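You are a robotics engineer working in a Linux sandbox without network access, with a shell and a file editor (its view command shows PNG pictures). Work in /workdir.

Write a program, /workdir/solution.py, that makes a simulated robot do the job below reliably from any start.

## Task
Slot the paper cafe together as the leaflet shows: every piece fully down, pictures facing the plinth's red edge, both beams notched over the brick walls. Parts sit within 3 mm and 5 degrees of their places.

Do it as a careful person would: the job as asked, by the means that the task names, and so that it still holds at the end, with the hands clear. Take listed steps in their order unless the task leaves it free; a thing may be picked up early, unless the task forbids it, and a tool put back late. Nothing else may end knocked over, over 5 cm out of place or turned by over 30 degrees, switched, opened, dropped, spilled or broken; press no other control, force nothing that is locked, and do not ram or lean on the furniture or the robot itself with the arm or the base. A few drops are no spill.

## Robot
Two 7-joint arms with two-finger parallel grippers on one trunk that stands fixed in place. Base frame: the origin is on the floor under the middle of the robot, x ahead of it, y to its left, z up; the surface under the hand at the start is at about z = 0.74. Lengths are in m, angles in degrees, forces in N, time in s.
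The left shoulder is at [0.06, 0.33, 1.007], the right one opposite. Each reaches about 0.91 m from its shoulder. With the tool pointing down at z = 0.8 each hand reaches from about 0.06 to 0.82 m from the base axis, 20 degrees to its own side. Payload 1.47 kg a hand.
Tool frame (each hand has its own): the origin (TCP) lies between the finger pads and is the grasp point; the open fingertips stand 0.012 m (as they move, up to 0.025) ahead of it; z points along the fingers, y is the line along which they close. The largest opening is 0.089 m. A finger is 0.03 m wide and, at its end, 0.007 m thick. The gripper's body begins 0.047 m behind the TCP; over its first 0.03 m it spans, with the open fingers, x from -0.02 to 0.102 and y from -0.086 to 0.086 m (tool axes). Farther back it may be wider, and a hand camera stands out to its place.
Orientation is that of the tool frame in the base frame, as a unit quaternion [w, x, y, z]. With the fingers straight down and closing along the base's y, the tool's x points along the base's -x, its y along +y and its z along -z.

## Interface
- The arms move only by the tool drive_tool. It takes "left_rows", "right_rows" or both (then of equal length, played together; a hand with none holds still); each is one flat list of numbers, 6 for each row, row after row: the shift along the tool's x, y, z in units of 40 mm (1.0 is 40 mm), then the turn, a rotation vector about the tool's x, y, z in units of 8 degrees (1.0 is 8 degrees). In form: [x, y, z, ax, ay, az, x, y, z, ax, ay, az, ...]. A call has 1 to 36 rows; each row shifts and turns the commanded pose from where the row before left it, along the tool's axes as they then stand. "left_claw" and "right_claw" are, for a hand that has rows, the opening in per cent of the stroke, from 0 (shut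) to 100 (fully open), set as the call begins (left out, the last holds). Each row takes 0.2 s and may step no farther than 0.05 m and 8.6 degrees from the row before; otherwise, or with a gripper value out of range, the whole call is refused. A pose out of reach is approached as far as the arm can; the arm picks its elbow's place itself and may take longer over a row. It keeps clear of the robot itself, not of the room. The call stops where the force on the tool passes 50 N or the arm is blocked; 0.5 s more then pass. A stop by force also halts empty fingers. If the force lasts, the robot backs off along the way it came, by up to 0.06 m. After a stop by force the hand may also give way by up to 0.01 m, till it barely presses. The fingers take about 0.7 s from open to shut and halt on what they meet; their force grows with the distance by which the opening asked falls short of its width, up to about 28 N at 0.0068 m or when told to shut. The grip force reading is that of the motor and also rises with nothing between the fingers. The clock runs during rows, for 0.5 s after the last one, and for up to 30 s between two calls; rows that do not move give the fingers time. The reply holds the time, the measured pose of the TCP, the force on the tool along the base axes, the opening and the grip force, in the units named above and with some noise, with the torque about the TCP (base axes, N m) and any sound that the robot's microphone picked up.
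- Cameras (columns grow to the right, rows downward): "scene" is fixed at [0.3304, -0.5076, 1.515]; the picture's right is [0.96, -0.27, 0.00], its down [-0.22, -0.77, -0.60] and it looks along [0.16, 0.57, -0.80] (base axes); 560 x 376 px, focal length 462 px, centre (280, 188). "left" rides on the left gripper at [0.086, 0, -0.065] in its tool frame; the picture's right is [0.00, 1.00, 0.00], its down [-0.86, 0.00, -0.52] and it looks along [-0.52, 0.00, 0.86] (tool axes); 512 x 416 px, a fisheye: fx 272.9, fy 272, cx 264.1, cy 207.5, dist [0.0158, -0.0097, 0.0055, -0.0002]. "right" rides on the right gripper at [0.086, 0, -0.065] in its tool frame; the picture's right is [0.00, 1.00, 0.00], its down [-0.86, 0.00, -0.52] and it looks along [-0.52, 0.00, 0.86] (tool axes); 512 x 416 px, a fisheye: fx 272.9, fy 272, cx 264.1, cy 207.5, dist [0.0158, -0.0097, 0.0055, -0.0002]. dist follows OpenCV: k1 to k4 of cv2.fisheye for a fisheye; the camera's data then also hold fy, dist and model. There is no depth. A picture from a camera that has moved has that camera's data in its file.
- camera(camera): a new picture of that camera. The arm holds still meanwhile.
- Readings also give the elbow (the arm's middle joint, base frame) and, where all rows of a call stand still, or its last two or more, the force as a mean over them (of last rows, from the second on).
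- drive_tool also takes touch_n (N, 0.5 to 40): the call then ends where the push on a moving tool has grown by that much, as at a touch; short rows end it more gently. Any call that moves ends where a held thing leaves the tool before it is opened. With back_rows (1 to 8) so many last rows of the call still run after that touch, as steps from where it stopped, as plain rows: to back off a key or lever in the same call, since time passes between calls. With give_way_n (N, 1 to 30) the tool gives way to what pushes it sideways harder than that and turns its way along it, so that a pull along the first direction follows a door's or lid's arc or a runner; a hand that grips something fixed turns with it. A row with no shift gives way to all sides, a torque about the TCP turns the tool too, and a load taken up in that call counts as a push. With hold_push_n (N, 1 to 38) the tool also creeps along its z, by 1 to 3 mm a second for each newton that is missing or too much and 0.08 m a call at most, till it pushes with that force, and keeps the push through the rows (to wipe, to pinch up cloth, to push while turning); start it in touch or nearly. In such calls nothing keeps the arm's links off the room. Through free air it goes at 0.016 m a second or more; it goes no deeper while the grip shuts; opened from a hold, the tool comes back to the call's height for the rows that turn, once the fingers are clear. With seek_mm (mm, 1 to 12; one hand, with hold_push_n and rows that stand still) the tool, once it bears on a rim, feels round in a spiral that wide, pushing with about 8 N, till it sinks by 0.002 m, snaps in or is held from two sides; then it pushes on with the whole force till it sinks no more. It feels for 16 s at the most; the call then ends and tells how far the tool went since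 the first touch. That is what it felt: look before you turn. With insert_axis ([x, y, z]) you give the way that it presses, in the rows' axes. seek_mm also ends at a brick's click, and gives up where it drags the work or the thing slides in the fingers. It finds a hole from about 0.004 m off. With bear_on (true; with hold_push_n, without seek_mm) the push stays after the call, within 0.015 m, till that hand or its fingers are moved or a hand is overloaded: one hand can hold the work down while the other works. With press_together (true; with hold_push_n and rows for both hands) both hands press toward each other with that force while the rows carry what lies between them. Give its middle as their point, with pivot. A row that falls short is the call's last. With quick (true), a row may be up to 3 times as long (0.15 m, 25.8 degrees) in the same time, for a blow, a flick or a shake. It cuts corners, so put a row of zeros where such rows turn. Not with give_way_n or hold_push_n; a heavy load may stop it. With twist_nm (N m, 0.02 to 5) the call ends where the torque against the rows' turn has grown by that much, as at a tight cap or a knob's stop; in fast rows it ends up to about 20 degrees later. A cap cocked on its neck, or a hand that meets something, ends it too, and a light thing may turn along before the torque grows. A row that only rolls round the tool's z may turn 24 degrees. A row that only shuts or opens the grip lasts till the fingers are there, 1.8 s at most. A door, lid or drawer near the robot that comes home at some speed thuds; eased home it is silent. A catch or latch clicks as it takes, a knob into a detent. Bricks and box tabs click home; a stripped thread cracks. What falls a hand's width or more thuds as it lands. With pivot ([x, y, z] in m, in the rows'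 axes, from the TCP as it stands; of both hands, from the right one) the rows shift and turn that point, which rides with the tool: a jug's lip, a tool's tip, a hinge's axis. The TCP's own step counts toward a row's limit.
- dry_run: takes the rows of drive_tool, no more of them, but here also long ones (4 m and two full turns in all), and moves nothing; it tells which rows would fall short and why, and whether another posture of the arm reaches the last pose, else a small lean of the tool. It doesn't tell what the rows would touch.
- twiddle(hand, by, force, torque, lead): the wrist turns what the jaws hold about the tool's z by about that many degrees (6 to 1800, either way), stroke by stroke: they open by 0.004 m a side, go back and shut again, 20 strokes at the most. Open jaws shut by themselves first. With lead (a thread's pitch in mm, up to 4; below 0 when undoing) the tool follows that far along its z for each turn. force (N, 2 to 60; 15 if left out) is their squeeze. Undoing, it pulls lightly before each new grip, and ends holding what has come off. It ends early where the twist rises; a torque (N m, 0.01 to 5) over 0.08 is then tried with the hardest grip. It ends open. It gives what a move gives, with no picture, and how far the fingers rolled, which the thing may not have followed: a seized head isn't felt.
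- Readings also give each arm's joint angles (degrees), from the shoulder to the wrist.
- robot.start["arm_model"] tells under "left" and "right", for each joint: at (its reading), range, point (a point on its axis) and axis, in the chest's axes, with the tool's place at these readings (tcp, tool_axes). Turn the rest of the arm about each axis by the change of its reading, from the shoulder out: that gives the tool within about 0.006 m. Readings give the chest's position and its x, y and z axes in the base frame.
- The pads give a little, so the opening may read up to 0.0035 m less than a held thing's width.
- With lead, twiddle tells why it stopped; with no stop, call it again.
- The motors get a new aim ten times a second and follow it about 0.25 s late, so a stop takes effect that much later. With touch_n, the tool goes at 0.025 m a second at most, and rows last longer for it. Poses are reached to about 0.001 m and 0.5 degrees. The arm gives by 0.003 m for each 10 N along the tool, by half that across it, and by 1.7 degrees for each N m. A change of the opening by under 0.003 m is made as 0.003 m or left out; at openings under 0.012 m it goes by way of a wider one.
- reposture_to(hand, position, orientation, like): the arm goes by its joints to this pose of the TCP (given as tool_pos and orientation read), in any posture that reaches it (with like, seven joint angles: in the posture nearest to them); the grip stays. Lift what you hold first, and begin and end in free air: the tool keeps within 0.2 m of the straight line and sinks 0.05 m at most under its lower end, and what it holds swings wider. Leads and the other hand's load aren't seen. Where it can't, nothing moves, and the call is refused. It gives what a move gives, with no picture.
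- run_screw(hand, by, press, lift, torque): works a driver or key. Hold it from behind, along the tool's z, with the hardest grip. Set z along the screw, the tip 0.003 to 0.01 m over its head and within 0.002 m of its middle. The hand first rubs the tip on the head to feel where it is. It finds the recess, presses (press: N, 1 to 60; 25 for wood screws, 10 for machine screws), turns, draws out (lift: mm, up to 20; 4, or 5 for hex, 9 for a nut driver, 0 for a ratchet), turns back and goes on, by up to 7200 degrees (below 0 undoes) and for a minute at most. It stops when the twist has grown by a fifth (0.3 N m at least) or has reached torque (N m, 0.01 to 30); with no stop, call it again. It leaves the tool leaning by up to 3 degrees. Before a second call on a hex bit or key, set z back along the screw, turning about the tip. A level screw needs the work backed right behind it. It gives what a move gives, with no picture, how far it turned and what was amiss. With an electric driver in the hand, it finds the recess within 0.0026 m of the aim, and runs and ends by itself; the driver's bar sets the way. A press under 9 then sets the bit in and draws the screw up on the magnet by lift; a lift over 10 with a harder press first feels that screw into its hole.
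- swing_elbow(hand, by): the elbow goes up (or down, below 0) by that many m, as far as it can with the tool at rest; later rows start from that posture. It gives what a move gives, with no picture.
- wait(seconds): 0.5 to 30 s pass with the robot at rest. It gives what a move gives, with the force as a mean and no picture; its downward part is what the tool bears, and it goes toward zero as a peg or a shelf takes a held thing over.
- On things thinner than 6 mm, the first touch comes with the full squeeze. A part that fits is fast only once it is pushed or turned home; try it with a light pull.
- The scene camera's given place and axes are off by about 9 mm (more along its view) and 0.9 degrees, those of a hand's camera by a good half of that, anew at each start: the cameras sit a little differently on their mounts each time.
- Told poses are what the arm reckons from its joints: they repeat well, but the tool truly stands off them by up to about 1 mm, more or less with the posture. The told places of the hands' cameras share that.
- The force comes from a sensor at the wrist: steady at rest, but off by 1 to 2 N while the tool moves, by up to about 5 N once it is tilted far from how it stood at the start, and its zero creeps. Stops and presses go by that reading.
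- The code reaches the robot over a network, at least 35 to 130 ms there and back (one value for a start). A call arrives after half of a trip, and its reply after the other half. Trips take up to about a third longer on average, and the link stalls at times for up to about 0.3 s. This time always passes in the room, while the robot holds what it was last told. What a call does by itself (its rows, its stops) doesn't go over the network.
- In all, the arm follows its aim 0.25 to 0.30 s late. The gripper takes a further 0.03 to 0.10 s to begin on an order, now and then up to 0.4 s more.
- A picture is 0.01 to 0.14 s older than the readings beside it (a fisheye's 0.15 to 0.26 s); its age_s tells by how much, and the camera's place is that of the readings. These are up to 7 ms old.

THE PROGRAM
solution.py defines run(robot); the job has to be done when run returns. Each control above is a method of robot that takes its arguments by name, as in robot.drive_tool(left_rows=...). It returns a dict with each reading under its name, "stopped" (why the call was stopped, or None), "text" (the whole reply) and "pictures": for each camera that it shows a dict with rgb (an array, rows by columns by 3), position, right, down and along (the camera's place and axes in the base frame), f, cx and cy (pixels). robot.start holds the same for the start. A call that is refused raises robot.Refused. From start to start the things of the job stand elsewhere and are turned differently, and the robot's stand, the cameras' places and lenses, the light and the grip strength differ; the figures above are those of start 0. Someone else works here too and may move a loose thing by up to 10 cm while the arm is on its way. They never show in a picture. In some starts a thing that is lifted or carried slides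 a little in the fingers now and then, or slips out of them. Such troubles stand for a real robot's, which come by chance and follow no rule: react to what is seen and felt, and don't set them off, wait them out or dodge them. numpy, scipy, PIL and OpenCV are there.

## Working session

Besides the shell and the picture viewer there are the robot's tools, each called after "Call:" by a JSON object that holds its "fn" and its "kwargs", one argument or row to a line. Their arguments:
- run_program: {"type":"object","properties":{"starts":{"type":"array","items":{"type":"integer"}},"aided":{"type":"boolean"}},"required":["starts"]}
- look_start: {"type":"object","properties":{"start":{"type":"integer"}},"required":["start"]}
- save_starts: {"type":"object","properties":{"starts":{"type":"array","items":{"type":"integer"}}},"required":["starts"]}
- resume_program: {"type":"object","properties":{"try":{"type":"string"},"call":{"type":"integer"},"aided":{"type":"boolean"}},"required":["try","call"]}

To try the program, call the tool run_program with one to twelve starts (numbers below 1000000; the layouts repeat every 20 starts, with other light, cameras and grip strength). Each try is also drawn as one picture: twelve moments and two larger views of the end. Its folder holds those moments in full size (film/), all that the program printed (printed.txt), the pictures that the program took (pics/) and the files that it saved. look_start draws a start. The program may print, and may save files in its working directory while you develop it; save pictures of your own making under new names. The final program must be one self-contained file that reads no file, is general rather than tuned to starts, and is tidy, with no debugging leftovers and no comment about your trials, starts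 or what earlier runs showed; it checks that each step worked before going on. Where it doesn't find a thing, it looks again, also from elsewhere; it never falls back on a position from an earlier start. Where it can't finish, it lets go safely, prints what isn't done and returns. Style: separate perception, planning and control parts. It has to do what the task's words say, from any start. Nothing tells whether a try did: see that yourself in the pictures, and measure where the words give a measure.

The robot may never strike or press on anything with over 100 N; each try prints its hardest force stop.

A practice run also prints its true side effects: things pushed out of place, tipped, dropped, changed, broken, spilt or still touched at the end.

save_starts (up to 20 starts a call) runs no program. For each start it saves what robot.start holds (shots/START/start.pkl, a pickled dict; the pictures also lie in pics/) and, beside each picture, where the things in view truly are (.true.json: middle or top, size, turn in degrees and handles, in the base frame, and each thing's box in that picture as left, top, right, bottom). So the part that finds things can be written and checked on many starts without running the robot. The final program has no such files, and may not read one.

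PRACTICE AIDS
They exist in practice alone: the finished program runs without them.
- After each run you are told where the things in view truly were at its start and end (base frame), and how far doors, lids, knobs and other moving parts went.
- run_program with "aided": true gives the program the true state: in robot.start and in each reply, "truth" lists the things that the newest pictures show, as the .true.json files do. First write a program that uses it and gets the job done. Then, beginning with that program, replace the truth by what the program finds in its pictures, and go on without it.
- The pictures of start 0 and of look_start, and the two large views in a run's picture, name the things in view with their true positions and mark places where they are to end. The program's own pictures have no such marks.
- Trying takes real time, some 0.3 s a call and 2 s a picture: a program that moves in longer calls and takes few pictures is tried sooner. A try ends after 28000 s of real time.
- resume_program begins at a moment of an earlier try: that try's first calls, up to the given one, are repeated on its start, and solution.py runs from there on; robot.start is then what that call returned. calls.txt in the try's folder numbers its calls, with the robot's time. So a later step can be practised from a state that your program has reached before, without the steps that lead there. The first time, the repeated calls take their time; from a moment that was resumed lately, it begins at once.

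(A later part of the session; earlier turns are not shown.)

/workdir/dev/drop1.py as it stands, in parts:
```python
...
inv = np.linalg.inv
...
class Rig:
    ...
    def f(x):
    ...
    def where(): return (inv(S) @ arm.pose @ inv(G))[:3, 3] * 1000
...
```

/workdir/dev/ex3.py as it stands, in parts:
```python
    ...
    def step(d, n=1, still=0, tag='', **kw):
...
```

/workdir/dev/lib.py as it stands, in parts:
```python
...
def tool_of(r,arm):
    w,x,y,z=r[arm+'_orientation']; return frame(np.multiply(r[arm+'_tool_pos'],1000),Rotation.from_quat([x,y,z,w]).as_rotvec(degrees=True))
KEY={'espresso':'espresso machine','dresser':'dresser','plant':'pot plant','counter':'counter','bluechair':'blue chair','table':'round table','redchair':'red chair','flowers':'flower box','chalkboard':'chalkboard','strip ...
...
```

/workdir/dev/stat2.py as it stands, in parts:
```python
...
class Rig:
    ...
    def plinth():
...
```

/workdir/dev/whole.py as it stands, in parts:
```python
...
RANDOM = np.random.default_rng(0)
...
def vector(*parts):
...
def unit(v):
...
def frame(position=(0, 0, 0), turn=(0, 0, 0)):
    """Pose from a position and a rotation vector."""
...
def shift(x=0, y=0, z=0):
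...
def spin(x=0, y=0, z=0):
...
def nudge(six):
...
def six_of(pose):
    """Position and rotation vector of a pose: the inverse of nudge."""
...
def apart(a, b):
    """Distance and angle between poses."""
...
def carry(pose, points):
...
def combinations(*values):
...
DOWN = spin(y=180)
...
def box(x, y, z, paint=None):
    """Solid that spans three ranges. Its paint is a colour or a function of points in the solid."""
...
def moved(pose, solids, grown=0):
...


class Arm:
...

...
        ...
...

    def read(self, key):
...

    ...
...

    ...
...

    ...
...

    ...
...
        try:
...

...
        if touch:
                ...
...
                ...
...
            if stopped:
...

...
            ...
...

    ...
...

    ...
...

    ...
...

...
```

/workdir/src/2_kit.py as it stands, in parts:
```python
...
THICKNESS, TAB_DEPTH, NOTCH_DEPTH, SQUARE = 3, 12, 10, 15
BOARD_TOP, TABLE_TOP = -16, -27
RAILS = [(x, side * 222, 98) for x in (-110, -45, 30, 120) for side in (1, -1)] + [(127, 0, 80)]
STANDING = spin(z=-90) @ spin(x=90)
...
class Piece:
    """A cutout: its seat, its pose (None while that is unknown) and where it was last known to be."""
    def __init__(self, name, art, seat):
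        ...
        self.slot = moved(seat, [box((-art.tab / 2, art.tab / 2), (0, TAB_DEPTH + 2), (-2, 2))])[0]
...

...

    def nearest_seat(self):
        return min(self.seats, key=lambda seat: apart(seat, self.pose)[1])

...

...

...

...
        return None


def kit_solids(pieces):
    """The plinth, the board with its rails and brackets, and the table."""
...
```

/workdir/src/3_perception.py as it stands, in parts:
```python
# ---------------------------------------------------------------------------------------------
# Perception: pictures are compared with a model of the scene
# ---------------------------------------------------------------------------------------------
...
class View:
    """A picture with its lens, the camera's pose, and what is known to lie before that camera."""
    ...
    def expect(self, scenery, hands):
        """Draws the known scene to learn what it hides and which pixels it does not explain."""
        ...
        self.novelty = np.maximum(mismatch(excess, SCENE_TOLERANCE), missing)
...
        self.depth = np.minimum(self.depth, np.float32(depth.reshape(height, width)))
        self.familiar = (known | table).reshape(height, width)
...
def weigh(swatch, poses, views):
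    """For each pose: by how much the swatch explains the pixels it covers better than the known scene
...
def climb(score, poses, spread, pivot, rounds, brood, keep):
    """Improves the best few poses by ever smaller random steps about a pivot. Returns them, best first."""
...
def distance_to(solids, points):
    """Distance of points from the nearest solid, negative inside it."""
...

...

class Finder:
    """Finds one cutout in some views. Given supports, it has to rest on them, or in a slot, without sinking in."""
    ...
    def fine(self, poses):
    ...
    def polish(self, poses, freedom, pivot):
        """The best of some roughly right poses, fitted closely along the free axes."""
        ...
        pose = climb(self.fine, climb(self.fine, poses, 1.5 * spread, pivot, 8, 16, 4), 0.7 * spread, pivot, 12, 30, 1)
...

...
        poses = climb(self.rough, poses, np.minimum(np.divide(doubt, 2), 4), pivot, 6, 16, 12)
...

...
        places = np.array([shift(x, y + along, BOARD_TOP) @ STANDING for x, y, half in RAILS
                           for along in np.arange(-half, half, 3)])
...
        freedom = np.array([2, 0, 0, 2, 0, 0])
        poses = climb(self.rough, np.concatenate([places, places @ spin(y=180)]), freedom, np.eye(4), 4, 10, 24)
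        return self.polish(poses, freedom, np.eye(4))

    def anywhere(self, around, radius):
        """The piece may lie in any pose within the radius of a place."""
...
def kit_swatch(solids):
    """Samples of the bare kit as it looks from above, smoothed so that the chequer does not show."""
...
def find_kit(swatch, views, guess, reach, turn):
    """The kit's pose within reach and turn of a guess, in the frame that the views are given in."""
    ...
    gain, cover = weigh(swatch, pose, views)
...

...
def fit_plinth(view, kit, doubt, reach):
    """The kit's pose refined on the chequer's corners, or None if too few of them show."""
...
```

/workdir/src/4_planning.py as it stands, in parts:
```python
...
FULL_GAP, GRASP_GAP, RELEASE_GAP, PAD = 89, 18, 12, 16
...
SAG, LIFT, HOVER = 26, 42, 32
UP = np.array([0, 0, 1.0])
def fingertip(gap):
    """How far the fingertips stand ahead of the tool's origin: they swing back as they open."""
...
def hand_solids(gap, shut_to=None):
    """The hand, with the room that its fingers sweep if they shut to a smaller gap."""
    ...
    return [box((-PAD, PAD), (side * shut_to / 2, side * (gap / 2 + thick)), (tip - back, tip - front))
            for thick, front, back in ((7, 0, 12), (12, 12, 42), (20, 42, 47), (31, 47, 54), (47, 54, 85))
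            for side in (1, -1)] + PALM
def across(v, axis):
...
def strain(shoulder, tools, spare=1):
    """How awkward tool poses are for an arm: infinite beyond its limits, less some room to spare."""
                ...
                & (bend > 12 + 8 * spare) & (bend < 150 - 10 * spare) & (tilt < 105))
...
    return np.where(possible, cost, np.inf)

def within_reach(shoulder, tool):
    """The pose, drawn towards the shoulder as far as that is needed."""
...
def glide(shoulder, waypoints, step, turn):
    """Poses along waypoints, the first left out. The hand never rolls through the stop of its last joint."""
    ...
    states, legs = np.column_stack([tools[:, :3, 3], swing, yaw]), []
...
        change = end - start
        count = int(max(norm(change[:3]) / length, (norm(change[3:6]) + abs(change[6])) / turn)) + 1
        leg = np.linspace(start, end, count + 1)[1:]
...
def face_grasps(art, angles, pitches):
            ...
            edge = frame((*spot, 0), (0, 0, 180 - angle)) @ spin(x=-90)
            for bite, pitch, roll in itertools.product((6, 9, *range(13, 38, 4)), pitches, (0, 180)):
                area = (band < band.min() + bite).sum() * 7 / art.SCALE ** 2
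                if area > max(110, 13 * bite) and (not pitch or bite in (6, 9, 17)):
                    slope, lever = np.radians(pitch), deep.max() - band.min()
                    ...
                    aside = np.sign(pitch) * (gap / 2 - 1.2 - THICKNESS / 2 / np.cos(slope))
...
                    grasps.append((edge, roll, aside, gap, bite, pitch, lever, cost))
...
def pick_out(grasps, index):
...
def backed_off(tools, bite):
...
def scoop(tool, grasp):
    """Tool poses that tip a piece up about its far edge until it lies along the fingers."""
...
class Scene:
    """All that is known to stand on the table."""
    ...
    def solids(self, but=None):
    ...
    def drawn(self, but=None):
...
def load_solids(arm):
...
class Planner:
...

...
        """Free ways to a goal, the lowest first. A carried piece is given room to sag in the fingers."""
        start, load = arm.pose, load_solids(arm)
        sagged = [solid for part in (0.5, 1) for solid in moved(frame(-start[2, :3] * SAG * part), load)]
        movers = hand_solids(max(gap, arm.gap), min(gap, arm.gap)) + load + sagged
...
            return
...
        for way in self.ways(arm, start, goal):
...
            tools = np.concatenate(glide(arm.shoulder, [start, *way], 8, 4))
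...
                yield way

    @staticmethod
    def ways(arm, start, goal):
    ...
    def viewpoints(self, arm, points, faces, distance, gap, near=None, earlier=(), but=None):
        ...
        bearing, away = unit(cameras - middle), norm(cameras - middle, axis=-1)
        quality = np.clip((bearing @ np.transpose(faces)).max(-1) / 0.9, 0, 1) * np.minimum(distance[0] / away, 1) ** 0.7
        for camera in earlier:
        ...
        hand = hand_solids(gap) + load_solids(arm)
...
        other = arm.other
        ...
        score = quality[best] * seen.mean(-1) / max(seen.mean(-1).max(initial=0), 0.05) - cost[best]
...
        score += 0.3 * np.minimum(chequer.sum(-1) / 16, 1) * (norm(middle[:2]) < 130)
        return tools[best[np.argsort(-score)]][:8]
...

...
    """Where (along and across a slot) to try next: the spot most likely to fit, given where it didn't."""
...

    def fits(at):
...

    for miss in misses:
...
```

```bash
cd /workdir; python3 - <<'E'
s=open('src/4_planning.py').read()
s=s.replace("((7, 0, 12), (12, 12, 43), (30, 43, 56), (47, 56, 85))","((7, 0, 12), (12, 12, 42), (20, 42, 47), (31, 47, 54), (47, 54, 85))")
s=s.replace("itertools.product((6, 9, 13, 18, 24, 29, 34), pitches, (0, 180))","itertools.product((6, 9, *range(13, 38, 4)), pitches, (0, 180))").replace("bite in (6, 9, 18)","bite in (6, 9, 17)")
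s=s.replace("cost = 14 / np.sqrt(bite) + abs(pitch) / 15 + abs(offset) / 25 + 10 / np.sqrt(area)","cost = 10 / np.sqrt(bite) + 25 / np.sqrt(area) + abs(pitch) / 15 + abs(offset) / 25")
s=s.replace("""    cost = (tilt / 45) ** 2 + np.maximum(stretch - 570, 0) / 80 + np.maximum(40 - roll_room, 0) / 50
""","""    crossing = np.maximum(abs(tools[..., 1, 3] - shoulder[1]) - 300, 0)
    cost = (tilt / 45) ** 2 + np.maximum(stretch - 570, 0) / 80 + np.maximum(40 - roll_room, 0) / 50 + crossing / 300
""")
s=s.replace('''    for start, end in zip(states, states[1:]):
        change = end - start
        count = int(max(norm(change[:3]) / step,''','''    for start, end, length in zip(states, states[1:], np.broadcast_to(step, len(states) - 1)):
        change = end - start
        count = int(max(norm(change[:3]) / length,''')
a=s.index("    def routes("); b=s.index("    @staticmethod")
s=s[:a]+'''    def routes(self, arm, goal, gap):
        """Free ways to a goal, the lowest first. A carried piece is given room to sag in the fingers."""
        start, load = arm.pose, load_solids(arm)
        sagged = [solid for part in (0.5, 1) for solid in moved(frame(-start[2, :3] * SAG * part), load)]
        movers = hand_solids(max(gap, arm.gap), min(gap, arm.gap)) + load + sagged
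        if self.room(arm, goal[None], hand_solids(gap) + load).min() < -19:
            return
        allowed = np.minimum(self.room(arm, np.array([start, goal]), movers).min(0), 0) - 0.5
        for way in self.ways(arm, start, goal):
            way = [pose for before, pose in zip([start, *way], way) if pose is goal or sum(apart(before, pose)) > 1]
            tools = np.concatenate(glide(arm.shoulder, [start, *way], 8, 4))
            if np.isfinite(strain(arm.shoulder, tools[2:], 0)).all() and (self.room(arm, tools, movers) > allowed).all():
                yield way

'''+s[b:]
s=s.replace(".max(-1) / 0.8, 0, 1)",".max(-1) / 0.9, 0, 1)")
s=s.replace("best = best[self.room(arm, tools[best], moved(np.eye(4), hand, 5)).min(-1) > 0][:120]","best = best[self.room(arm, tools[best], moved(np.eye(4), hand_solids(gap, 0) + load_solids(arm), 5)).min(-1) > 0][:120]")
s=s.replace("        score += 0.3 * np.minimum","        chequer &= unit(cameras[best, None] - corners)[..., 2] > 0.45\n        score += 0.3 * np.minimum")
a=s.index("def next_poke(")
s=s[:a]+'''def next_poke(misses, play):
    """Where (along and across a slot) to try next: the spot most likely to fit, given where it didn't."""
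    spots = vector(*combinations(np.arange(-2, 2.1, 0.25), np.arange(-4, 4.1, 0.4)))
    odds = np.exp(-0.5 * norm(spots / (0.65, 1.2), axis=-1) ** 2)

    def fits(at):
        return np.prod(1 / (1 + np.exp((abs(spots - at) - 1) / 0.2)), -1)

    for miss in misses:
        odds *= 1 - 0.9 * fits(miss / play)
    return max(spots, key=lambda spot: odds @ fits(spot)) * play
'''
open('src/4_planning.py','w').write(s)

s=open('src/3_perception.py').read()
a=s.index("    def near("); b=s.index("    def anywhere(")
s=s[:a]+'''    def near(self, guesses, doubt, pivot):
        """Doubt tells how far the guesses may be off along and about each axis of the pivot."""
        guesses = np.reshape(guesses, (-1, 4, 4))
        steps = nudge(RANDOM.uniform(-1, 1, (800 // len(guesses), 1, 6)) * doubt)
        poses = (guesses @ pivot @ steps @ inv(pivot)).reshape(-1, 4, 4)
        poses = climb(self.rough, poses, np.minimum(np.divide(doubt, 2), 4), pivot, 6, 16, 12)
        return self.polish(np.concatenate([guesses, poses]), doubt, pivot)

    def in_rails(self, taken):
        """The piece stands in a rail, beside the solids that are already taken."""
        places = np.array([shift(x, y + along, BOARD_TOP) @ STANDING for x, y, half in RAILS
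                           for along in np.arange(-half, half, 3)])
        places = places[distance_to(taken, carry(places, self.art.rough.points)).min(-1) > 0]
        freedom = np.array([2, 0, 0, 2, 0, 0])
        poses = climb(self.rough, np.concatenate([places, places @ spin(y=180)]), freedom, np.eye(4), 4, 10, 24)
        return self.polish(poses, freedom, np.eye(4))

'''+s[b:]
s=s.replace("Sighting = namedtuple('Sighting', 'pose gain match')","Sighting = namedtuple('Sighting', 'pose gain match cover')")
s=s.replace("""        gain = self.fine(pose)[0]
        return Sighting(pose[0], gain, gain / (weigh(self.art.fine, pose, self.views)[1][0] + 0.03))
""","""        gain, cover = self.fine(pose)[0], weigh(self.art.fine, pose, self.views)[1][0]
        return Sighting(pose[0], gain, gain / (cover + 0.03), cover)
""")
s=s.replace("    return Sighting(pose[0], gain[0], gain[0] / (cover[0] + 0.01))","    return Sighting(pose[0], gain[0], gain[0] / (cover[0] + 0.003), cover[0])")
s=s.replace("        self.agreement = 1 - self.novelty.ravel()[known].mean() if known.any() else 1\n","        plinth = known & (abs(spots[:, 2]) < 0.01)\n        self.plinth_missing = plinth.sum() > 3000 and self.novelty.ravel()[plinth].mean() > 0.4\n")
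open('src/3_perception.py','w').write(s)

s=open('src/2_kit.py').read()
a=s.index("        self.pose, self.last_seen"); b=s.index("def kit_solids")
s=s[:a]+'''        self.pose, self.last_seen, self.attempts = None, seat[:3, 3], 0

    def lose(self, pose):
        self.pose, self.last_seen = None, (pose @ self.art.centre)[:3, 3]

    def nearest_seat(self):
        return min(self.seats, key=lambda seat: apart(seat, self.pose)[1])

    def within(self, distance, angle, pivot):
        if self.pose is None:
            return False
        off, turned = apart(self.nearest_seat() @ pivot, self.pose @ pivot)
        return off < distance and turned < angle

    def in_slot(self):
        return bool(self.art.tab) and self.within(4, 9, np.eye(4))

    def seated(self):
        """Within the job's limits, with room for error. Walls and beams have to stand truer to fit each other."""
        return self.within(2.3, 1.5 if self.art.width > 100 and self.art.tab else 4.5, self.art.centre)

    def rail_place(self):
        """Its upright pose in the rail that it stands in, if any."""
        x, y, z = self.pose[:3, 3]
        for rail_x, rail_y, half in RAILS:
            if abs(x - rail_x) < 3 and abs(y - rail_y) < half and abs(z - BOARD_TOP) < 3:
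                for place in shift(rail_x, y, BOARD_TOP) @ STANDING @ spin(y=np.array([0, 180])):
                    if apart(place, self.pose)[1] < 9:
                        return place
        return None


'''+s[b:]
open('src/2_kit.py','w').write(s)
E
cat > src/5_control.py <<'E'


# ---------------------------------------------------------------------------------------------
# Control: one arm's moves, each checked against its readings
# ---------------------------------------------------------------------------------------------

SIDEWAYS_GIVE = 0.15


class Setback(Exception):
    """A step did not work. What is known of the scene has been updated, and the job can go on."""


class Arm:
    """An arm with its hand and camera. Poses are in the kit's frame, as this arm's own camera finds it."""

    def __init__(self, robot, name, readings):
        self.robot, self.name, self.readings = robot, name, readings
        self.side = 1 if name == 'left' else -1
        self.other, self.held, self.grip, self.width = None, None, None, 0
        self.kit, self.chest = np.eye(4), frame(np.multiply(readings['chest position'], 1000))
        self.mount = inv(self.measured()) @ View(robot.start['pictures'][name]).told
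        self.take_bearings()

    def read(self, key):
        return np.array(self.readings[f'{self.name}_{key}'], float)

    def measured(self):
        turn = Rotation.from_quat(np.roll(self.read('orientation'), -1)).as_rotvec(degrees=True)
        return frame(1000 * self.read('tool_pos'), turn)

    def take_bearings(self):
        """Rows count from the commanded pose, which isn't told: aim is an estimate of it, doubt its variance."""
        self.aim, self.doubt = self.measured(), 1.0

    @property
    def pose(self):
        return inv(self.kit) @ self.measured()

    @property
    def gap(self):
        return 1000 * float(self.read('finger_gap'))

    @property
    def load(self):
        """The pose of the piece in the hand."""
        return self.pose @ inv(self.grip)

    @property
    def shoulder(self):
        return (inv(self.kit) @ self.chest @ shift(60, 330 * self.side))[:3, 3]

    @property
    def home(self):
        return inv(self.kit) @ self.chest @ frame((310, 370 * self.side, 30), (0, 0, 30 * self.side)) @ DOWN

    @property
    def trunk(self):
        return moved(inv(self.kit) @ self.chest, [box((-200, 130), (-450, 450), (-1000, 100))])[0]

    def rows(self, waypoints, step, turn=8.3, pause=1):
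        at, rows = inv(self.kit) @ self.aim, []
        for leg in glide(self.shoulder, [at, *waypoints], step, turn):
            steps = six_of(inv(np.concatenate([at[None], leg[:-1]])) @ leg) / (40, 40, 40, 8, 8, 8)
            rows, at = [*rows, *steps, *np.zeros((pause, 6))], leg[-1]
        return rows

    def can_follow(self, waypoints):
        try:
            reply = self.robot.dry_run(**{f'{self.name}_rows': np.ravel(self.rows(waypoints, 150, 40, 0)).tolist()})
        except self.robot.Refused:
            return False
        return 'fall short' not in reply['text']

    def play(self, rows, gap=None, touch=None):
        """Plays rows. Returns whether they ended at a touch; raises Setback at any other stop."""
        options = {} if gap is None else {f'{self.name}_claw': min(100 * gap / FULL_GAP, 100)}
        if touch:
            options['touch_n'] = touch
        for first in range(0, len(rows), 36):
            options[f'{self.name}_rows'] = np.ravel(rows[first:first + 36]).tolist()
            reply = self.robot.drive_tool(**options)
            self.readings.update(reply)
            stopped = reply['stopped']
            if stopped:
                self.take_bearings()
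            if self.held and (self.gap < max(1.2, self.width - 6) or 'left the tool' in (stopped or '')):
                self.take_bearings()
                self.held.lose(self.load)
                self.held = None
                raise Setback('it slipped out of the fingers')
            if stopped and not (touch and 'was asked' in stopped):
                raise Setback(f'the {self.name} arm was stopped: {stopped}')
            if stopped:
                return True
        return False

    def drive(self, waypoints, step=45, gap=None, touch=None, pressing=False):
        """Goes through waypoints and makes sure that it has arrived. Returns whether it stopped at a touch."""
        if self.play(self.rows(waypoints, step, pause=0 if touch else 1), gap, touch):
            return True
        goal, before = self.kit @ waypoints[-1], self.aim
        distance, angle = apart(goal, self.measured())
        self.aim = goal
        if distance > (8 if pressing else 3) or angle > 3:
            self.take_bearings()
            raise Setback(f'the {self.name} arm fell short of its goal')
        if not pressing:
            self.doubt += (apart(before, goal)[0] / 150) ** 2
            trust = self.doubt / (self.doubt + 1)
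            self.aim = goal @ nudge(trust * six_of(inv(goal) @ self.measured()))
            self.doubt *= 1 - trust
        return False

    def step_by(self, offset, step, **options):
        return self.drive([frame(offset) @ inv(self.kit) @ self.aim], step, **options)

    def set_gap(self, gap):
        self.play(np.zeros((4, 6)), gap)

    def force(self):
        """The steady force on the tool, along the kit's axes."""
        self.play(np.zeros((2, 6)))
        return self.read('mean force') @ self.kit[:3, :3]

    def close_on(self, piece, grip, width):
        self.set_gap(0)
        if not max(1.8, width - 6) < self.gap < width + 5:
            return False
        self.held, self.grip, self.width, piece.pose = piece, grip, self.gap, None
        return True

    def release(self, gap):
        self.held = None
        self.set_gap(gap)

    def unfold(self):
        """Goes home by its joints, into the elbow-up posture that the planner assumes."""
        home = self.kit @ self.home
        self.readings.update(self.robot.reposture_to(
            hand=self.name, position=(home[:3, 3] / 1000).tolist(), like=[20, -30, -10, 135, 0, 70, -130],
            orientation=np.roll(Rotation.from_matrix(home[:3, :3]).as_quat(), 1).tolist()))
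        self.take_bearings()

    def view(self):
        view = View(self.robot.camera(camera=self.name)['pictures'][self.name])
        view.pose = self.pose @ self.mount
        return view

    def insert(self, seat):
        """Feels the held piece into its seat. Returns whether it is fully down."""
        piece, misses = self.held, []
        play = np.array([1.3, 0.5] if piece.art.tab else [3, 3])
        entered = piece.depth - 3 if piece.art.tab else NOTCH_DEPTH - 4
        for _ in range(5):
            along, over = next_poke(misses, play)
            above, inside, beyond = seat @ shift(along, np.array([piece.depth + 3, entered - 1, -3]), over) @ self.grip
            if misses:
                self.drive([above], 10)
            self.drive([above, inside, beyond], (5, 1.3, 2), touch=4.5, pressing=True)
            foot = (inv(seat) @ self.load)[:3, 3]
            if 2 < foot[1] < entered:
                self.drive([beyond], 1.3, touch=9, pressing=True)
                foot = (inv(seat) @ self.load)[:3, 3]
            if foot[1] < entered:
                return foot[1] < 2.5
            misses.append(foot[[0, 2]])
        return False

    def press_and_release(self, free_force):
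        """Lets go of a seated piece while pressing it flat on its foot, with no push to the side."""
        push = self.force() - free_force
        self.step_by((*np.clip(SIDEWAYS_GIVE * push[:2], -1, 1), -np.clip(2 - 0.3 * push[2], 0, 2)), 1, pressing=True)
        self.release(RELEASE_GAP)
        self.step_by((0, 0, TAB_DEPTH + HOVER), 15)
E
cat > src/6_job.py <<'E'


# ---------------------------------------------------------------------------------------------
# The job
# ---------------------------------------------------------------------------------------------

ATTEMPTS, FOUND = 16, 0.15
PLINTH_PLAY, CAMERA_PLAY = np.array([2, 2, 1, 0.2, 0.2, 0.3]), np.array([8, 8, 8, 1.5, 1.5, 1.5])
CALIBRATION_POSES = [  # x, y, z, yaw and pitch of the left tool; the right one's are their mirror image
    (-70, 90, 130, 10, -20), (10, 0, 150, 25, 0), (-90, 10, 120, 85, 0), (20, 20, 120, 95, 0),
    (-20, 60, 100, 110, 22), (-30, -20, 120, 135, -18), (-30, 90, 130, 170, 0), (-10, 0, 120, 200, 15)]


def face_sides(art, pose):
    """Directions to look at a piece from: before its print, somewhat from above and from the robot's side."""
    normals = [pose[:3, 2], -pose[:3, 2]] if art.both_sides else [pose[:3, 2]]
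    return unit(np.array(normals) + (-0.6, 0, 0.6))


class Builder:
    def __init__(self, robot):
        self.robot, self.scene = robot, Scene()
        self.planner, self.kit_swatch = Planner(self.scene), kit_swatch(self.scene.kit)
        readings = dict(robot.start)
        self.arms = left, right = Arm(robot, 'left', readings), Arm(robot, 'right', readings)
        left.other, right.other = right, left

    # Getting about

    def travel(self, arm, goal, gap=None):
        """Takes a free way to a goal. Fingers open widely only once they are there."""
        on_the_way = arm.gap if gap is None or gap > arm.gap + 8 else gap
        for way in itertools.islice(self.planner.routes(arm, goal, on_the_way), 5):
            if arm.can_follow(way):
                arm.drive(way, 30 if arm.held else 45, gap if on_the_way == gap else None)
                if gap not in (None, on_the_way):
                    arm.set_gap(gap)
                return True
        return False

    def go(self, arm, goal, gap=None):
        if not self.travel(arm, goal, gap):
            raise Setback(f'the {arm.name} arm finds no free way')

    def park(self, arm):
        if apart(arm.pose, arm.home)[0] > 20 and not self.travel(arm, arm.home):
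            self.go(arm.other, arm.other.home)
            self.go(arm, arm.home)

    # Looking

    def look(self, arm, sought=None):
        """A picture, set against the scene without the sought piece. It also keeps track of the plinth."""
        view = arm.view()
        kit = fit_plinth(view, np.eye(4), PLINTH_PLAY, 3)
        self.settle_view(arm, view, kit, sought)
        if view.plinth_missing and kit is None:
            kit = fit_plinth(view, find_kit(self.kit_swatch, [view], np.eye(4), 130, 25).pose, PLINTH_PLAY * 2, 4)
            if kit is not None and apart(kit, np.eye(4))[0] > 3:
                self.settle_view(arm, view, kit, sought)
                arm.other.kit = arm.other.kit @ nudge(six_of(kit) * (1, 1, 0, 0, 0, 1))
                raise Setback('the board has been moved')
        return view

    def settle_view(self, arm, view, kit, sought):
        if kit is not None:
            view.pose = inv(kit) @ view.pose
            arm.kit = arm.kit @ nudge(six_of(kit) * (1, 1, 1, 0, 0, 1))
        hands = [solid for each in self.arms for solid in moved(each.pose, hand_solids(each.gap), 1.5)]
        view.expect(self.scene.drawn(sought), hands)

    def observe(self, arm, sought, points, faces, distance, gap=FULL_GAP, near=None, earlier=()):
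        """Moves the camera to where it sees the points well, and looks."""
        cameras, gap = [view.pose[:3, 3] for view in earlier], None if arm.held else gap
        for goal in self.planner.viewpoints(arm, points, faces, distance, gap or arm.gap, near, cameras, sought):
            if sum(apart(goal, arm.pose)) < 0.1 and arm.gap > (gap or 0) - 3 or self.travel(arm, goal, gap):
                return self.look(arm, sought)
        raise Setback(f'the {arm.name} camera finds no place to look from')

    def observe_piece(self, arm, piece, pose, nearest=150, **options):
        nearest = max(nearest, 1.2 * piece.art.width)
        faces = options.pop('faces', face_sides(piece.art, pose))
        points = carry(pose, piece.art.rough.points[::3])
        return self.observe(arm, piece, points, faces, (nearest, nearest + 100), **options)

    def locate_kit(self):
        """Finds the kit roughly, in the first pictures or else from other lookouts."""
        def pictures():
            yield from self.robot.start['pictures'].values()
            yield self.robot.camera(camera='scene')['pictures']['scene']
            for arm, ahead in itertools.product(self.arms, (0, 150)):
                arm.drive([shift(ahead, -arm.side * 200, 30) @ arm.home @ spin(y=-15, z=arm.side * 25)])
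                yield self.robot.camera(camera=arm.name)['pictures'][arm.name]
                arm.drive([arm.home])

        table = frame((500, 0, 740 - TABLE_TOP))
        for picture in pictures():
            found = find_kit(self.kit_swatch, [View(picture)], table, 260, 180)
            if found.match > 0.25:
                for arm in self.arms:
                    arm.kit = found.pose
                return
        raise Setback('the plinth is nowhere to be seen')

    def calibrate(self, arm):
        """Learns from views of the plinth how the camera sits on the hand, and where the kit is."""
        sightings, views, told = [], [], arm.mount
        for number, (x, y, z, yaw, pitch) in enumerate(2 * CALIBRATION_POSES):
            if number >= len(CALIBRATION_POSES) and len(sightings) >= 7:
                break
            goal = frame((x, arm.side * y, z + 3 * (number // 8) * 10), (0, 0, arm.side * yaw)) @ spin(y=pitch) @ DOWN
            if not self.travel(arm, within_reach(arm.shoulder, goal), RELEASE_GAP):
                continue
            view = arm.view()
            rough = find_kit(self.kit_swatch, [view], np.eye(4), *((8, 1) if sightings else (130, 25)))
            kit = fit_plinth(view, rough.pose, CAMERA_PLAY, 5)
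            if kit is not None and rough.match > FOUND:
                view.pose = inv(kit) @ view.pose
                views.append(view)
                sightings.append((arm.measured(), inv(view.pose)))
                arm.mount, arm.kit = calibrate(told, arm.kit @ nudge(six_of(kit) * (1, 1, 0, 0, 0, 1)), sightings)
        if len(sightings) < 5:
            raise Setback(f'the {arm.name} camera does not see the plinth well enough')

    def survey(self):
        """Finds the pieces in the rails, and any others wherever they are."""
        views = []
        for arm in self.arms:
            self.park(arm.other)
            self.calibrate(arm)
            arm.other.kit = arm.other.kit if views else arm.kit
            for rails in ([r for r in RAILS if r[1] * arm.side > 0], [r for r in RAILS if r[1] * arm.side >= 0][2:]):
                points = np.array([(x, y + along, 15) for x, y, half in rails for along in (-half, 0, half)])
                views.append(self.observe(arm, None, points, [unit(np.array([-1, 0, 1]))], (260, 340)))
        taken = []
        for piece in sorted(self.scene.pieces, key=lambda piece: -len(piece.art.points)):
            found = Finder(piece.art, views).in_rails(taken)
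            if found.match > FOUND:
                piece.pose = found.pose
                taken += moved(found.pose, piece.art.solids, 2)
        left, right = self.brick_walls()
        if left.pose is not None and right.pose is not None and left.pose[1, 3] < right.pose[1, 3]:
            left.pose, right.pose = right.pose, left.pose
        for piece in self.scene.pieces:
            if piece.pose is None:
                self.attempt(self.search, piece)
        self.scene.unsurveyed = []

    def brick_walls(self):
        return [piece for piece in self.scene.pieces if 'brick' in piece.name]

    def search(self, piece):
        """Looks for a piece that may lie anyhow: where it was last known, then all over the board."""
        art, known = piece.art, self.scene.unsurveyed
        slots = [each.slot for each in self.scene.pieces if each.art.tab]
        supports = moved(np.eye(4), self.scene.solids(), -0.3)
        sides = unit(vector(np.cos(np.arange(12) * np.pi / 6), np.sin(np.arange(12) * np.pi / 6), 0.85))
        patches = sorted(vector(*combinations((-70, 100), (-250, 0, 250)), 0), key=lambda p: norm(p - piece.last_seen))
        try:
            for around in [piece.last_seen * (1, 1, 0), *patches]:
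                arm = min(self.free_arms(), key=lambda arm: norm(arm.shoulder - around))
                height = 125 if art.width > 100 else max(art.width, art.height)
                self.scene.unsurveyed = known + moved(frame(around), [box((-110, 110), (-110, 110), (0, height))])
                self.park(arm.other)
                views, area = [], around + vector(*combinations((-70, 0, 70), (-70, 0, 70)), 10)
                for _ in range(4):
                    views.append(self.observe(arm, piece, area, sides, (230, 310), earlier=views))
                    views[-1].depth *= views[-1].familiar
                found = Finder(art, views, supports, slots).anywhere(around, 130)
                if found.gain < 0.05:
                    continue
                piece.pose, self.scene.unsurveyed = found.pose, known
                faces = unit(np.array([found.pose[:3, 2], -found.pose[:3, 2]]) + 0.5 * UP)
                for _ in range(2):
                    views.append(self.observe_piece(arm, piece, found.pose, faces=faces, earlier=views[4:]))
                    views[-1].depth *= views[-1].familiar
                found = Finder(art, views, supports, slots).anywhere((found.pose @ art.centre)[:3, 3], 60)
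                piece.pose = found.pose if found.match > FOUND and found.gain > 0.25 else None
                if piece.pose is not None:
                    return
        finally:
            self.scene.unsurveyed = known
        piece.attempts += ATTEMPTS // 3
        raise Setback('it is nowhere to be seen')

    def measure_grip(self, arm, near=None):
        """Has the other camera see how the piece lies in the hand: it may have slid down. Returns that view."""
        piece, pose, pinched = arm.held, arm.load, arm.width > 2 * THICKNESS
        own = self.look(arm)
        faces = face_sides(piece.art, pose) if near is None else np.array([pose[:3, 2], -pose[:3, 2]])
        pads = frame((arm.grip @ shift(z=fingertip(arm.width) - 5))[:3, 3] * (1, 1, 0))
        down, views = across(-UP, pose[:3, 2]), [own] if pinched else []
        for _ in range(3):
            guesses = frame(np.arange(0, 1 if pinched else 30, 4)[:, None] * down) @ arm.load
            views.append(self.observe_piece(arm.other, piece, guesses[len(guesses) // 4], 170, faces=faces, near=near,
                                            earlier=views[pinched:]))
            doubt = (6, 6, 3, 8, 8, 8) if pinched else (4, 4, 0, 0, 0, 6)
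            found = Finder(piece.art, views).near(guesses, doubt, pads)
            if found.match > FOUND:
                arm.grip = inv(found.pose) @ arm.pose
                return views[-1]
        raise Setback('it cannot be made out in the hand')

    def check(self, piece, views):
        """Updates the pose of a piece that should be in its seat. Returns the sighting."""
        found = Finder(piece.art, views).near(piece.pose, (2, 4, 0, 4, 0, 3), np.eye(4))
        if found.match > FOUND:
            piece.pose = found.pose
        return found

    # Handling

    def free_arms(self):
        return [arm for arm in self.arms if not arm.held]

    def choose_grasp(self, piece, arms):
        choice = self.planner.grasp(arms, piece, piece.pose, whim=0.3 * (piece.attempts - 1))
        if choice is None:
            piece.lose(piece.pose)
            raise Setback('no hand can get at it')
        return choice

    def look_before_taking(self, arm, piece, grasp):
        """Makes sure that a piece still stands in its rail, and sees exactly where."""
        place = piece.rail_place()
        view = self.observe_piece(arm, piece, place, 130, gap=grasp.gap, near=backed_off(place @ grasp.tool, grasp.bite))
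        found = Finder(piece.art, [view]).near(place, (12, 0, 0, 5, 0, 0), np.eye(4))
        if found.match < FOUND:
            piece.lose(place)
            raise Setback('it is no longer where it stood')
        piece.pose = found.pose
        if abs(found.pose[0, 1]) * piece.art.height < 4 and piece.rail_place() is not None:
            piece.pose = piece.rail_place()

    def take(self, piece):
        """Closes a hand on a piece, and returns that arm with the force that it felt in free air."""
        arm, grasp = self.choose_grasp(piece, self.free_arms())
        self.park(arm.other)
        if piece.rail_place() is not None:
            self.look_before_taking(arm, piece, grasp)
            arm, grasp = self.choose_grasp(piece, [arm])
        pose, tool = piece.pose, piece.pose @ grasp.tool
        before = backed_off(tool, grasp.bite)
        self.go(arm, before, grasp.gap)
        free_force = arm.force() if piece.in_slot() else None
        if self.close_in(arm, tool, grasp) and arm.close_on(piece, grasp.grip, grasp.width):
            return arm, free_force
        piece.lose(pose)
        arm.set_gap(grasp.gap)
        arm.drive([before], 10)
        raise Setback('the fingers missed it')

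    @staticmethod
    def close_in(arm, tool, grasp):
        """Brings the open fingers round a piece, gently. Returns whether they got there."""
        if grasp.width > THICKNESS:
            advance = fingertip(grasp.width) - fingertip(grasp.gap)
            touched = arm.drive([tool @ shift(z=-7), tool @ shift(z=advance + 2)], (4, 1.3), touch=4, pressing=True)
            depth = (inv(tool) @ arm.pose)[2, 3] + grasp.bite - advance
            if touched and advance > 1.2:
                arm.step_by((0.7 - advance) * tool[:3, 2], 2, pressing=True)
            return depth > 0.5
        touched = arm.drive([tool], 2 if grasp.pitch else 5, touch=6)
        if touched and apart(tool, arm.pose)[0] > max(2, grasp.bite / 3):
            return False
        if grasp.pitch:
            arm.drive(list(scoop(arm.pose, grasp)), 6)
        return True

    def fetch(self, piece):
        arm, _ = self.take(piece)
        arm.step_by((0, 0, LIFT), 10)

    def straighten(self, piece):
        """Stands a piece upright that leans or rides high in its slot."""
        seat = piece.nearest_seat()
        arm, free_force = self.take(piece)
        arm.drive([seat @ shift(y=1) @ arm.grip, seat @ shift(y=-3) @ arm.grip], 1.3, touch=7, pressing=True)
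        self.let_go(arm, seat, free_force)

    def let_go(self, arm, seat, free_force):
        """Releases a seated piece and sees how it stands."""
        piece = arm.held
        piece.pose = seat
        arm.press_and_release(free_force)
        observer, views = arm if arm.other.held else arm.other, []
        for _ in range(2):
            views.append(self.observe_piece(observer, piece, seat, 170, earlier=views))
            if self.check(piece, views).match > FOUND and piece.seated():
                return
        if self.check(piece, views).match < FOUND:
            piece.lose(seat)
            raise Setback('it is not in its seat')

    def place(self, arm, seat):
        """Carries the held piece over its seat, sees how it hangs, and puts it in."""
        piece, hover = arm.held, shift(z=arm.held.depth + HOVER) @ seat
        if apart(hover, arm.load)[0] > 30:
            self.park(arm.other)
        self.go(arm, hover @ arm.grip)
        view, aim = self.measure_grip(arm), seat
        if not piece.art.tab:
            aim = shift(y=self.wall_lean(arm, view)) @ seat
        free_force = arm.force()
        if not arm.insert(aim):
            arm.drive([shift(z=piece.depth + HOVER) @ aim @ arm.grip], 10)
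            raise Setback('it does not go in')
        if apart(aim, seat)[0] > 1:
            arm.step_by((seat - aim)[:3, 3], 1, pressing=True)
        self.let_go(arm, seat, free_force)

    def wall_lean(self, arm, view):
        """How far to the left the brick walls' tops stand. Walls that lean apart have to be straightened first."""
        tops = []
        for wall in self.brick_walls():
            self.settle_view(arm.other, view, None, wall)
            self.check(wall, [view])
            top = shift(y=wall.art.height)
            tops.append((wall.pose @ top - wall.nearest_seat() @ top)[1, 3])
        if np.ptp(tops) > 4 and any(self.needs_work(wall) for wall in self.brick_walls()):
            raise Setback('a wall leans')
        return np.mean(tops)

    def hand_over(self, giver):
        """Passes a piece to the other hand, which takes it in a way that can seat it."""
        taker, piece = giver.other, giver.held
        self.park(taker)
        for gives, takes in itertools.islice(self.planner.meetings(giver, taker), 15):
            if taker.can_follow([takes @ shift(z=-50), takes]) and self.travel(giver, gives):
                break
        else:
            self.set_down(giver)
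            raise Setback('the hands cannot meet')
        self.measure_grip(giver, near=takes @ shift(z=-50))
        pose, grasps = giver.load, self.planner.takeovers(taker, piece, giver.grip, giver.gap)
        cost = grasps.cost + strain(taker.shoulder, pose @ grasps.tool) + apart(takes, pose @ grasps.tool)[1] / 40
        for i in np.argsort(cost)[:min(np.isfinite(cost).sum(), 6)]:
            grasp = pick_out(grasps, i)
            if self.travel(taker, backed_off(pose @ grasp.tool, grasp.bite), GRASP_GAP + 6):
                break
        else:
            raise Setback('the other hand cannot get at it')
        before = taker.pose
        if not (self.close_in(taker, pose @ grasp.tool, grasp) and taker.close_on(piece, grasp.grip, THICKNESS)):
            taker.drive([before], 10, GRASP_GAP + 6)
            raise Setback('the other hand missed it')
        giver.release(min(giver.gap + 12, FULL_GAP))
        giver.step_by(-50 * giver.pose[:3, 2], 15)

    def set_down(self, arm):
        """Lowers the held piece onto a free part of the board until it touches, and lets go."""
        spots = sorted(vector(*combinations((-75, -10, 75), (-200, 200)), 0), key=lambda p: norm(p - arm.load[:3, 3]))
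        for spot in spots:
            goal = frame(spot + (0, 0, 150) - (arm.load @ arm.held.art.centre)[:3, 3]) @ arm.pose
            crowded = distance_to(self.scene.solids()[1 + len(self.scene.kit):], spot[None] + 20 * UP) < 45
            if not crowded and self.travel(arm, goal):
                break
        arm.step_by((0, 0, -170), 4, touch=4, pressing=True)
        arm.held.lose(arm.load)
        arm.release(min(arm.gap + 12, FULL_GAP))
        arm.step_by((0, 0, 80), 20)

    # The order of work

    def advance(self, piece):
        """Takes the next step that brings a piece towards its seat."""
        holder = next((arm for arm in self.arms if arm.held is piece), None)
        if holder:
            (cost,), (seat,) = self.planner.seating(holder, piece, holder.grip[None])
            if np.isfinite(cost):
                self.place(holder, seat)
            else:
                self.hand_over(holder)
        elif piece.pose is None:
            self.search(piece)
        elif piece.in_slot():
            self.straighten(piece)
        else:
            self.fetch(piece)

    def attempt(self, step, piece):
        piece.attempts += 1
        try:
            step(piece)
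        except (Setback, self.robot.Refused) as reason:
            print(f'{piece.name}: {reason}')

    def needs_work(self, piece):
        borne = piece.art.tab or all(wall.in_slot() for wall in self.brick_walls())
        return borne and not piece.seated() and piece.attempts < ATTEMPTS

    def inspect(self):
        """Looks the cafe over once more, in case later steps have disturbed anything."""
        views, points = [], vector(*combinations((-50, 10, 60), (-70, 0, 70), (20, 90)))
        for arm in self.arms:
            self.park(arm.other)
            views.append(self.observe(arm, None, points, [unit(np.array([-1, 0.35 * arm.side, 0.6]))], (230, 300)))
        for piece in filter(Piece.seated, self.scene.pieces):
            for view in views:
                view.expect(self.scene.drawn(piece), moved(view.pose @ inv(self.arms[0].mount), hand_solids(FULL_GAP), 6))
            found = self.check(piece, views)
            if found.cover < 0.3:
                piece.pose = piece.nearest_seat()
            elif found.match < FOUND / 2:
                piece.lose(piece.pose)

    def build(self):
        for arm in sorted(self.arms, key=lambda arm: arm.read('joint angles')[6]):
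            arm.unfold()
        self.locate_kit()
        self.survey()
        for last_round in (False, True):
            while piece := next(filter(self.needs_work, self.scene.pieces), None):
                self.attempt(self.advance, piece)
                for arm in self.arms:
                    if arm.held and arm.held.attempts >= ATTEMPTS:
                        self.set_down(arm)
            if not last_round:
                self.inspect()

    def finish(self):
        """Empties the hands, takes them clear and tells what is left undone."""
        for arm in self.arms:
            try:
                if arm.held:
                    self.set_down(arm)
                self.park(arm)
            except (Setback, self.robot.Refused) as reason:
                print(f'The {arm.name} hand may not be clear: {reason}')
        undone = [piece.name for piece in self.scene.pieces if not piece.within(3, 5, piece.art.centre)]
        print('Not in place: ' + ', '.join(undone) if undone else 'The cafe is built.')


def run(robot):
    builder = Builder(robot)
    try:
        builder.build()
    except (Setback, robot.Refused) as reason:
        print(f'Cannot go on: {reason}')
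    builder.finish()
E
cat > dev/k1.py <<'E'
from lib import *
import json
sc=Scene(); sw=kit_swatch(sc.kit)
for i in range(20):
    s=pickle.load(open(f'shots/{i}/start.pkl','rb'))
    t=[t for t in json.load(open(f'shots/{i}/pics/000_scene.true.json'))['things'] if 'plinth' in t['name']][0]
    K=frame(np.multiply(t['centre'],1000)+(0,0,8)); o=[]
    for c,pic in s['pictures'].items():
        t0=time.time(); f=find_kit(sw,[View(pic)],frame((500,0,767)),260,180); o.append('%s %.2f %.3f d%3.0f a%3.0f'%(c,f.match,f.cover,*apart(K,f.pose)))
    print(i,' | '.join(o),'%.1fs'%(time.time()-t0))
E
python3 dev/k1.py
```

```text
0 scene 0.27 0.037 d 26 a  0 | right 0.34 0.199 d 10 a  0 | left 0.28 0.116 d  9 a  1 0.4s
1 scene 0.02 0.012 d379 a 69 | right 0.24 0.128 d  4 a  1 | left 0.29 0.155 d  9 a  0 0.5s
2 scene 0.26 0.032 d 11 a  1 | right 0.35 0.265 d  9 a  0 | left 0.33 0.128 d  8 a  0 0.5s
3 scene 0.23 0.035 d 14 a  1 | right 0.33 0.231 d 11 a  0 | left 0.30 0.212 d 11 a  0 0.5s
4 scene 0.26 0.032 d  7 a  0 | right 0.28 0.138 d  8 a  0 | left 0.26 0.150 d  7 a  0 0.5s
5 scene 0.18 0.011 d 25 a  0 | right 0.30 0.198 d  9 a  0 | left 0.26 0.142 d  5 a  0 0.5s
6 scene 0.00 0.012 d 62 a  1 | right 0.37 0.139 d  1 a  0 | left 0.31 0.117 d 10 a  0 0.5s
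7 scene 0.24 0.030 d 11 a  1 | right 0.29 0.111 d 10 a  0 | left 0.27 0.096 d  9 a  0 0.5s
8 scene 0.30 0.034 d 17 a  1 | right 0.33 0.111 d  7 a  0 | left 0.35 0.097 d 10 a  0 0.5s
9 scene 0.18 0.016 d 25 a  0 | right 0.32 0.226 d  7 a  0 | left 0.28 0.160 d  6 a  0 0.5s
10 scene 0.28 0.031 d 11 a  0 | right 0.31 0.165 d  4 a  0 | left 0.30 0.170 d  5 a  0 0.4s
11 scene 0.20 0.021 d 23 a  0 | right 0.30 0.164 d 11 a  0 | left 0.28 0.196 d  7 a  0 0.5s
12 scene 0.27 0.035 d 15 a  1 | right 0.29 0.194 d  3 a  0 | left 0.33 0.132 d  7 a  1 0.5s
13 scene 0.28 0.033 d  5 a  0 | right 0.37 0.210 d  6 a  0 | left 0.32 0.162 d  6 a  0 0.5s
14 scene 0.23 0.031 d  9 a  0 | right 0.30 0.161 d  8 a  0 | left 0.26 0.133 d  9 a  0 0.4s
15 scene 0.30 0.032 d 20 a  0 | right 0.33 0.133 d 16 a  0 | left 0.33 0.126 d  9 a  1 0.5s
16 scene -0.02 0.011 d 42 a  0 | right 0.30 0.240 d 12 a  0 | left 0.28 0.115 d 11 a  0 0.4s
17 scene 0.01 0.021 d 99 a  1 | right 0.28 0.195 d  7 a  0 | left 0.32 0.178 d  7 a  0 0.5s
18 scene 0.33 0.034 d 14 a  0 | right 0.33 0.144 d 14 a  1 | left 0.28 0.134 d  8 a  1 0.5s
19 scene 0.21 0.036 d  4 a  0 | right 0.30 0.116 d  6 a  0 | left 0.30 0.114 d  6 a  0 0.5s
```

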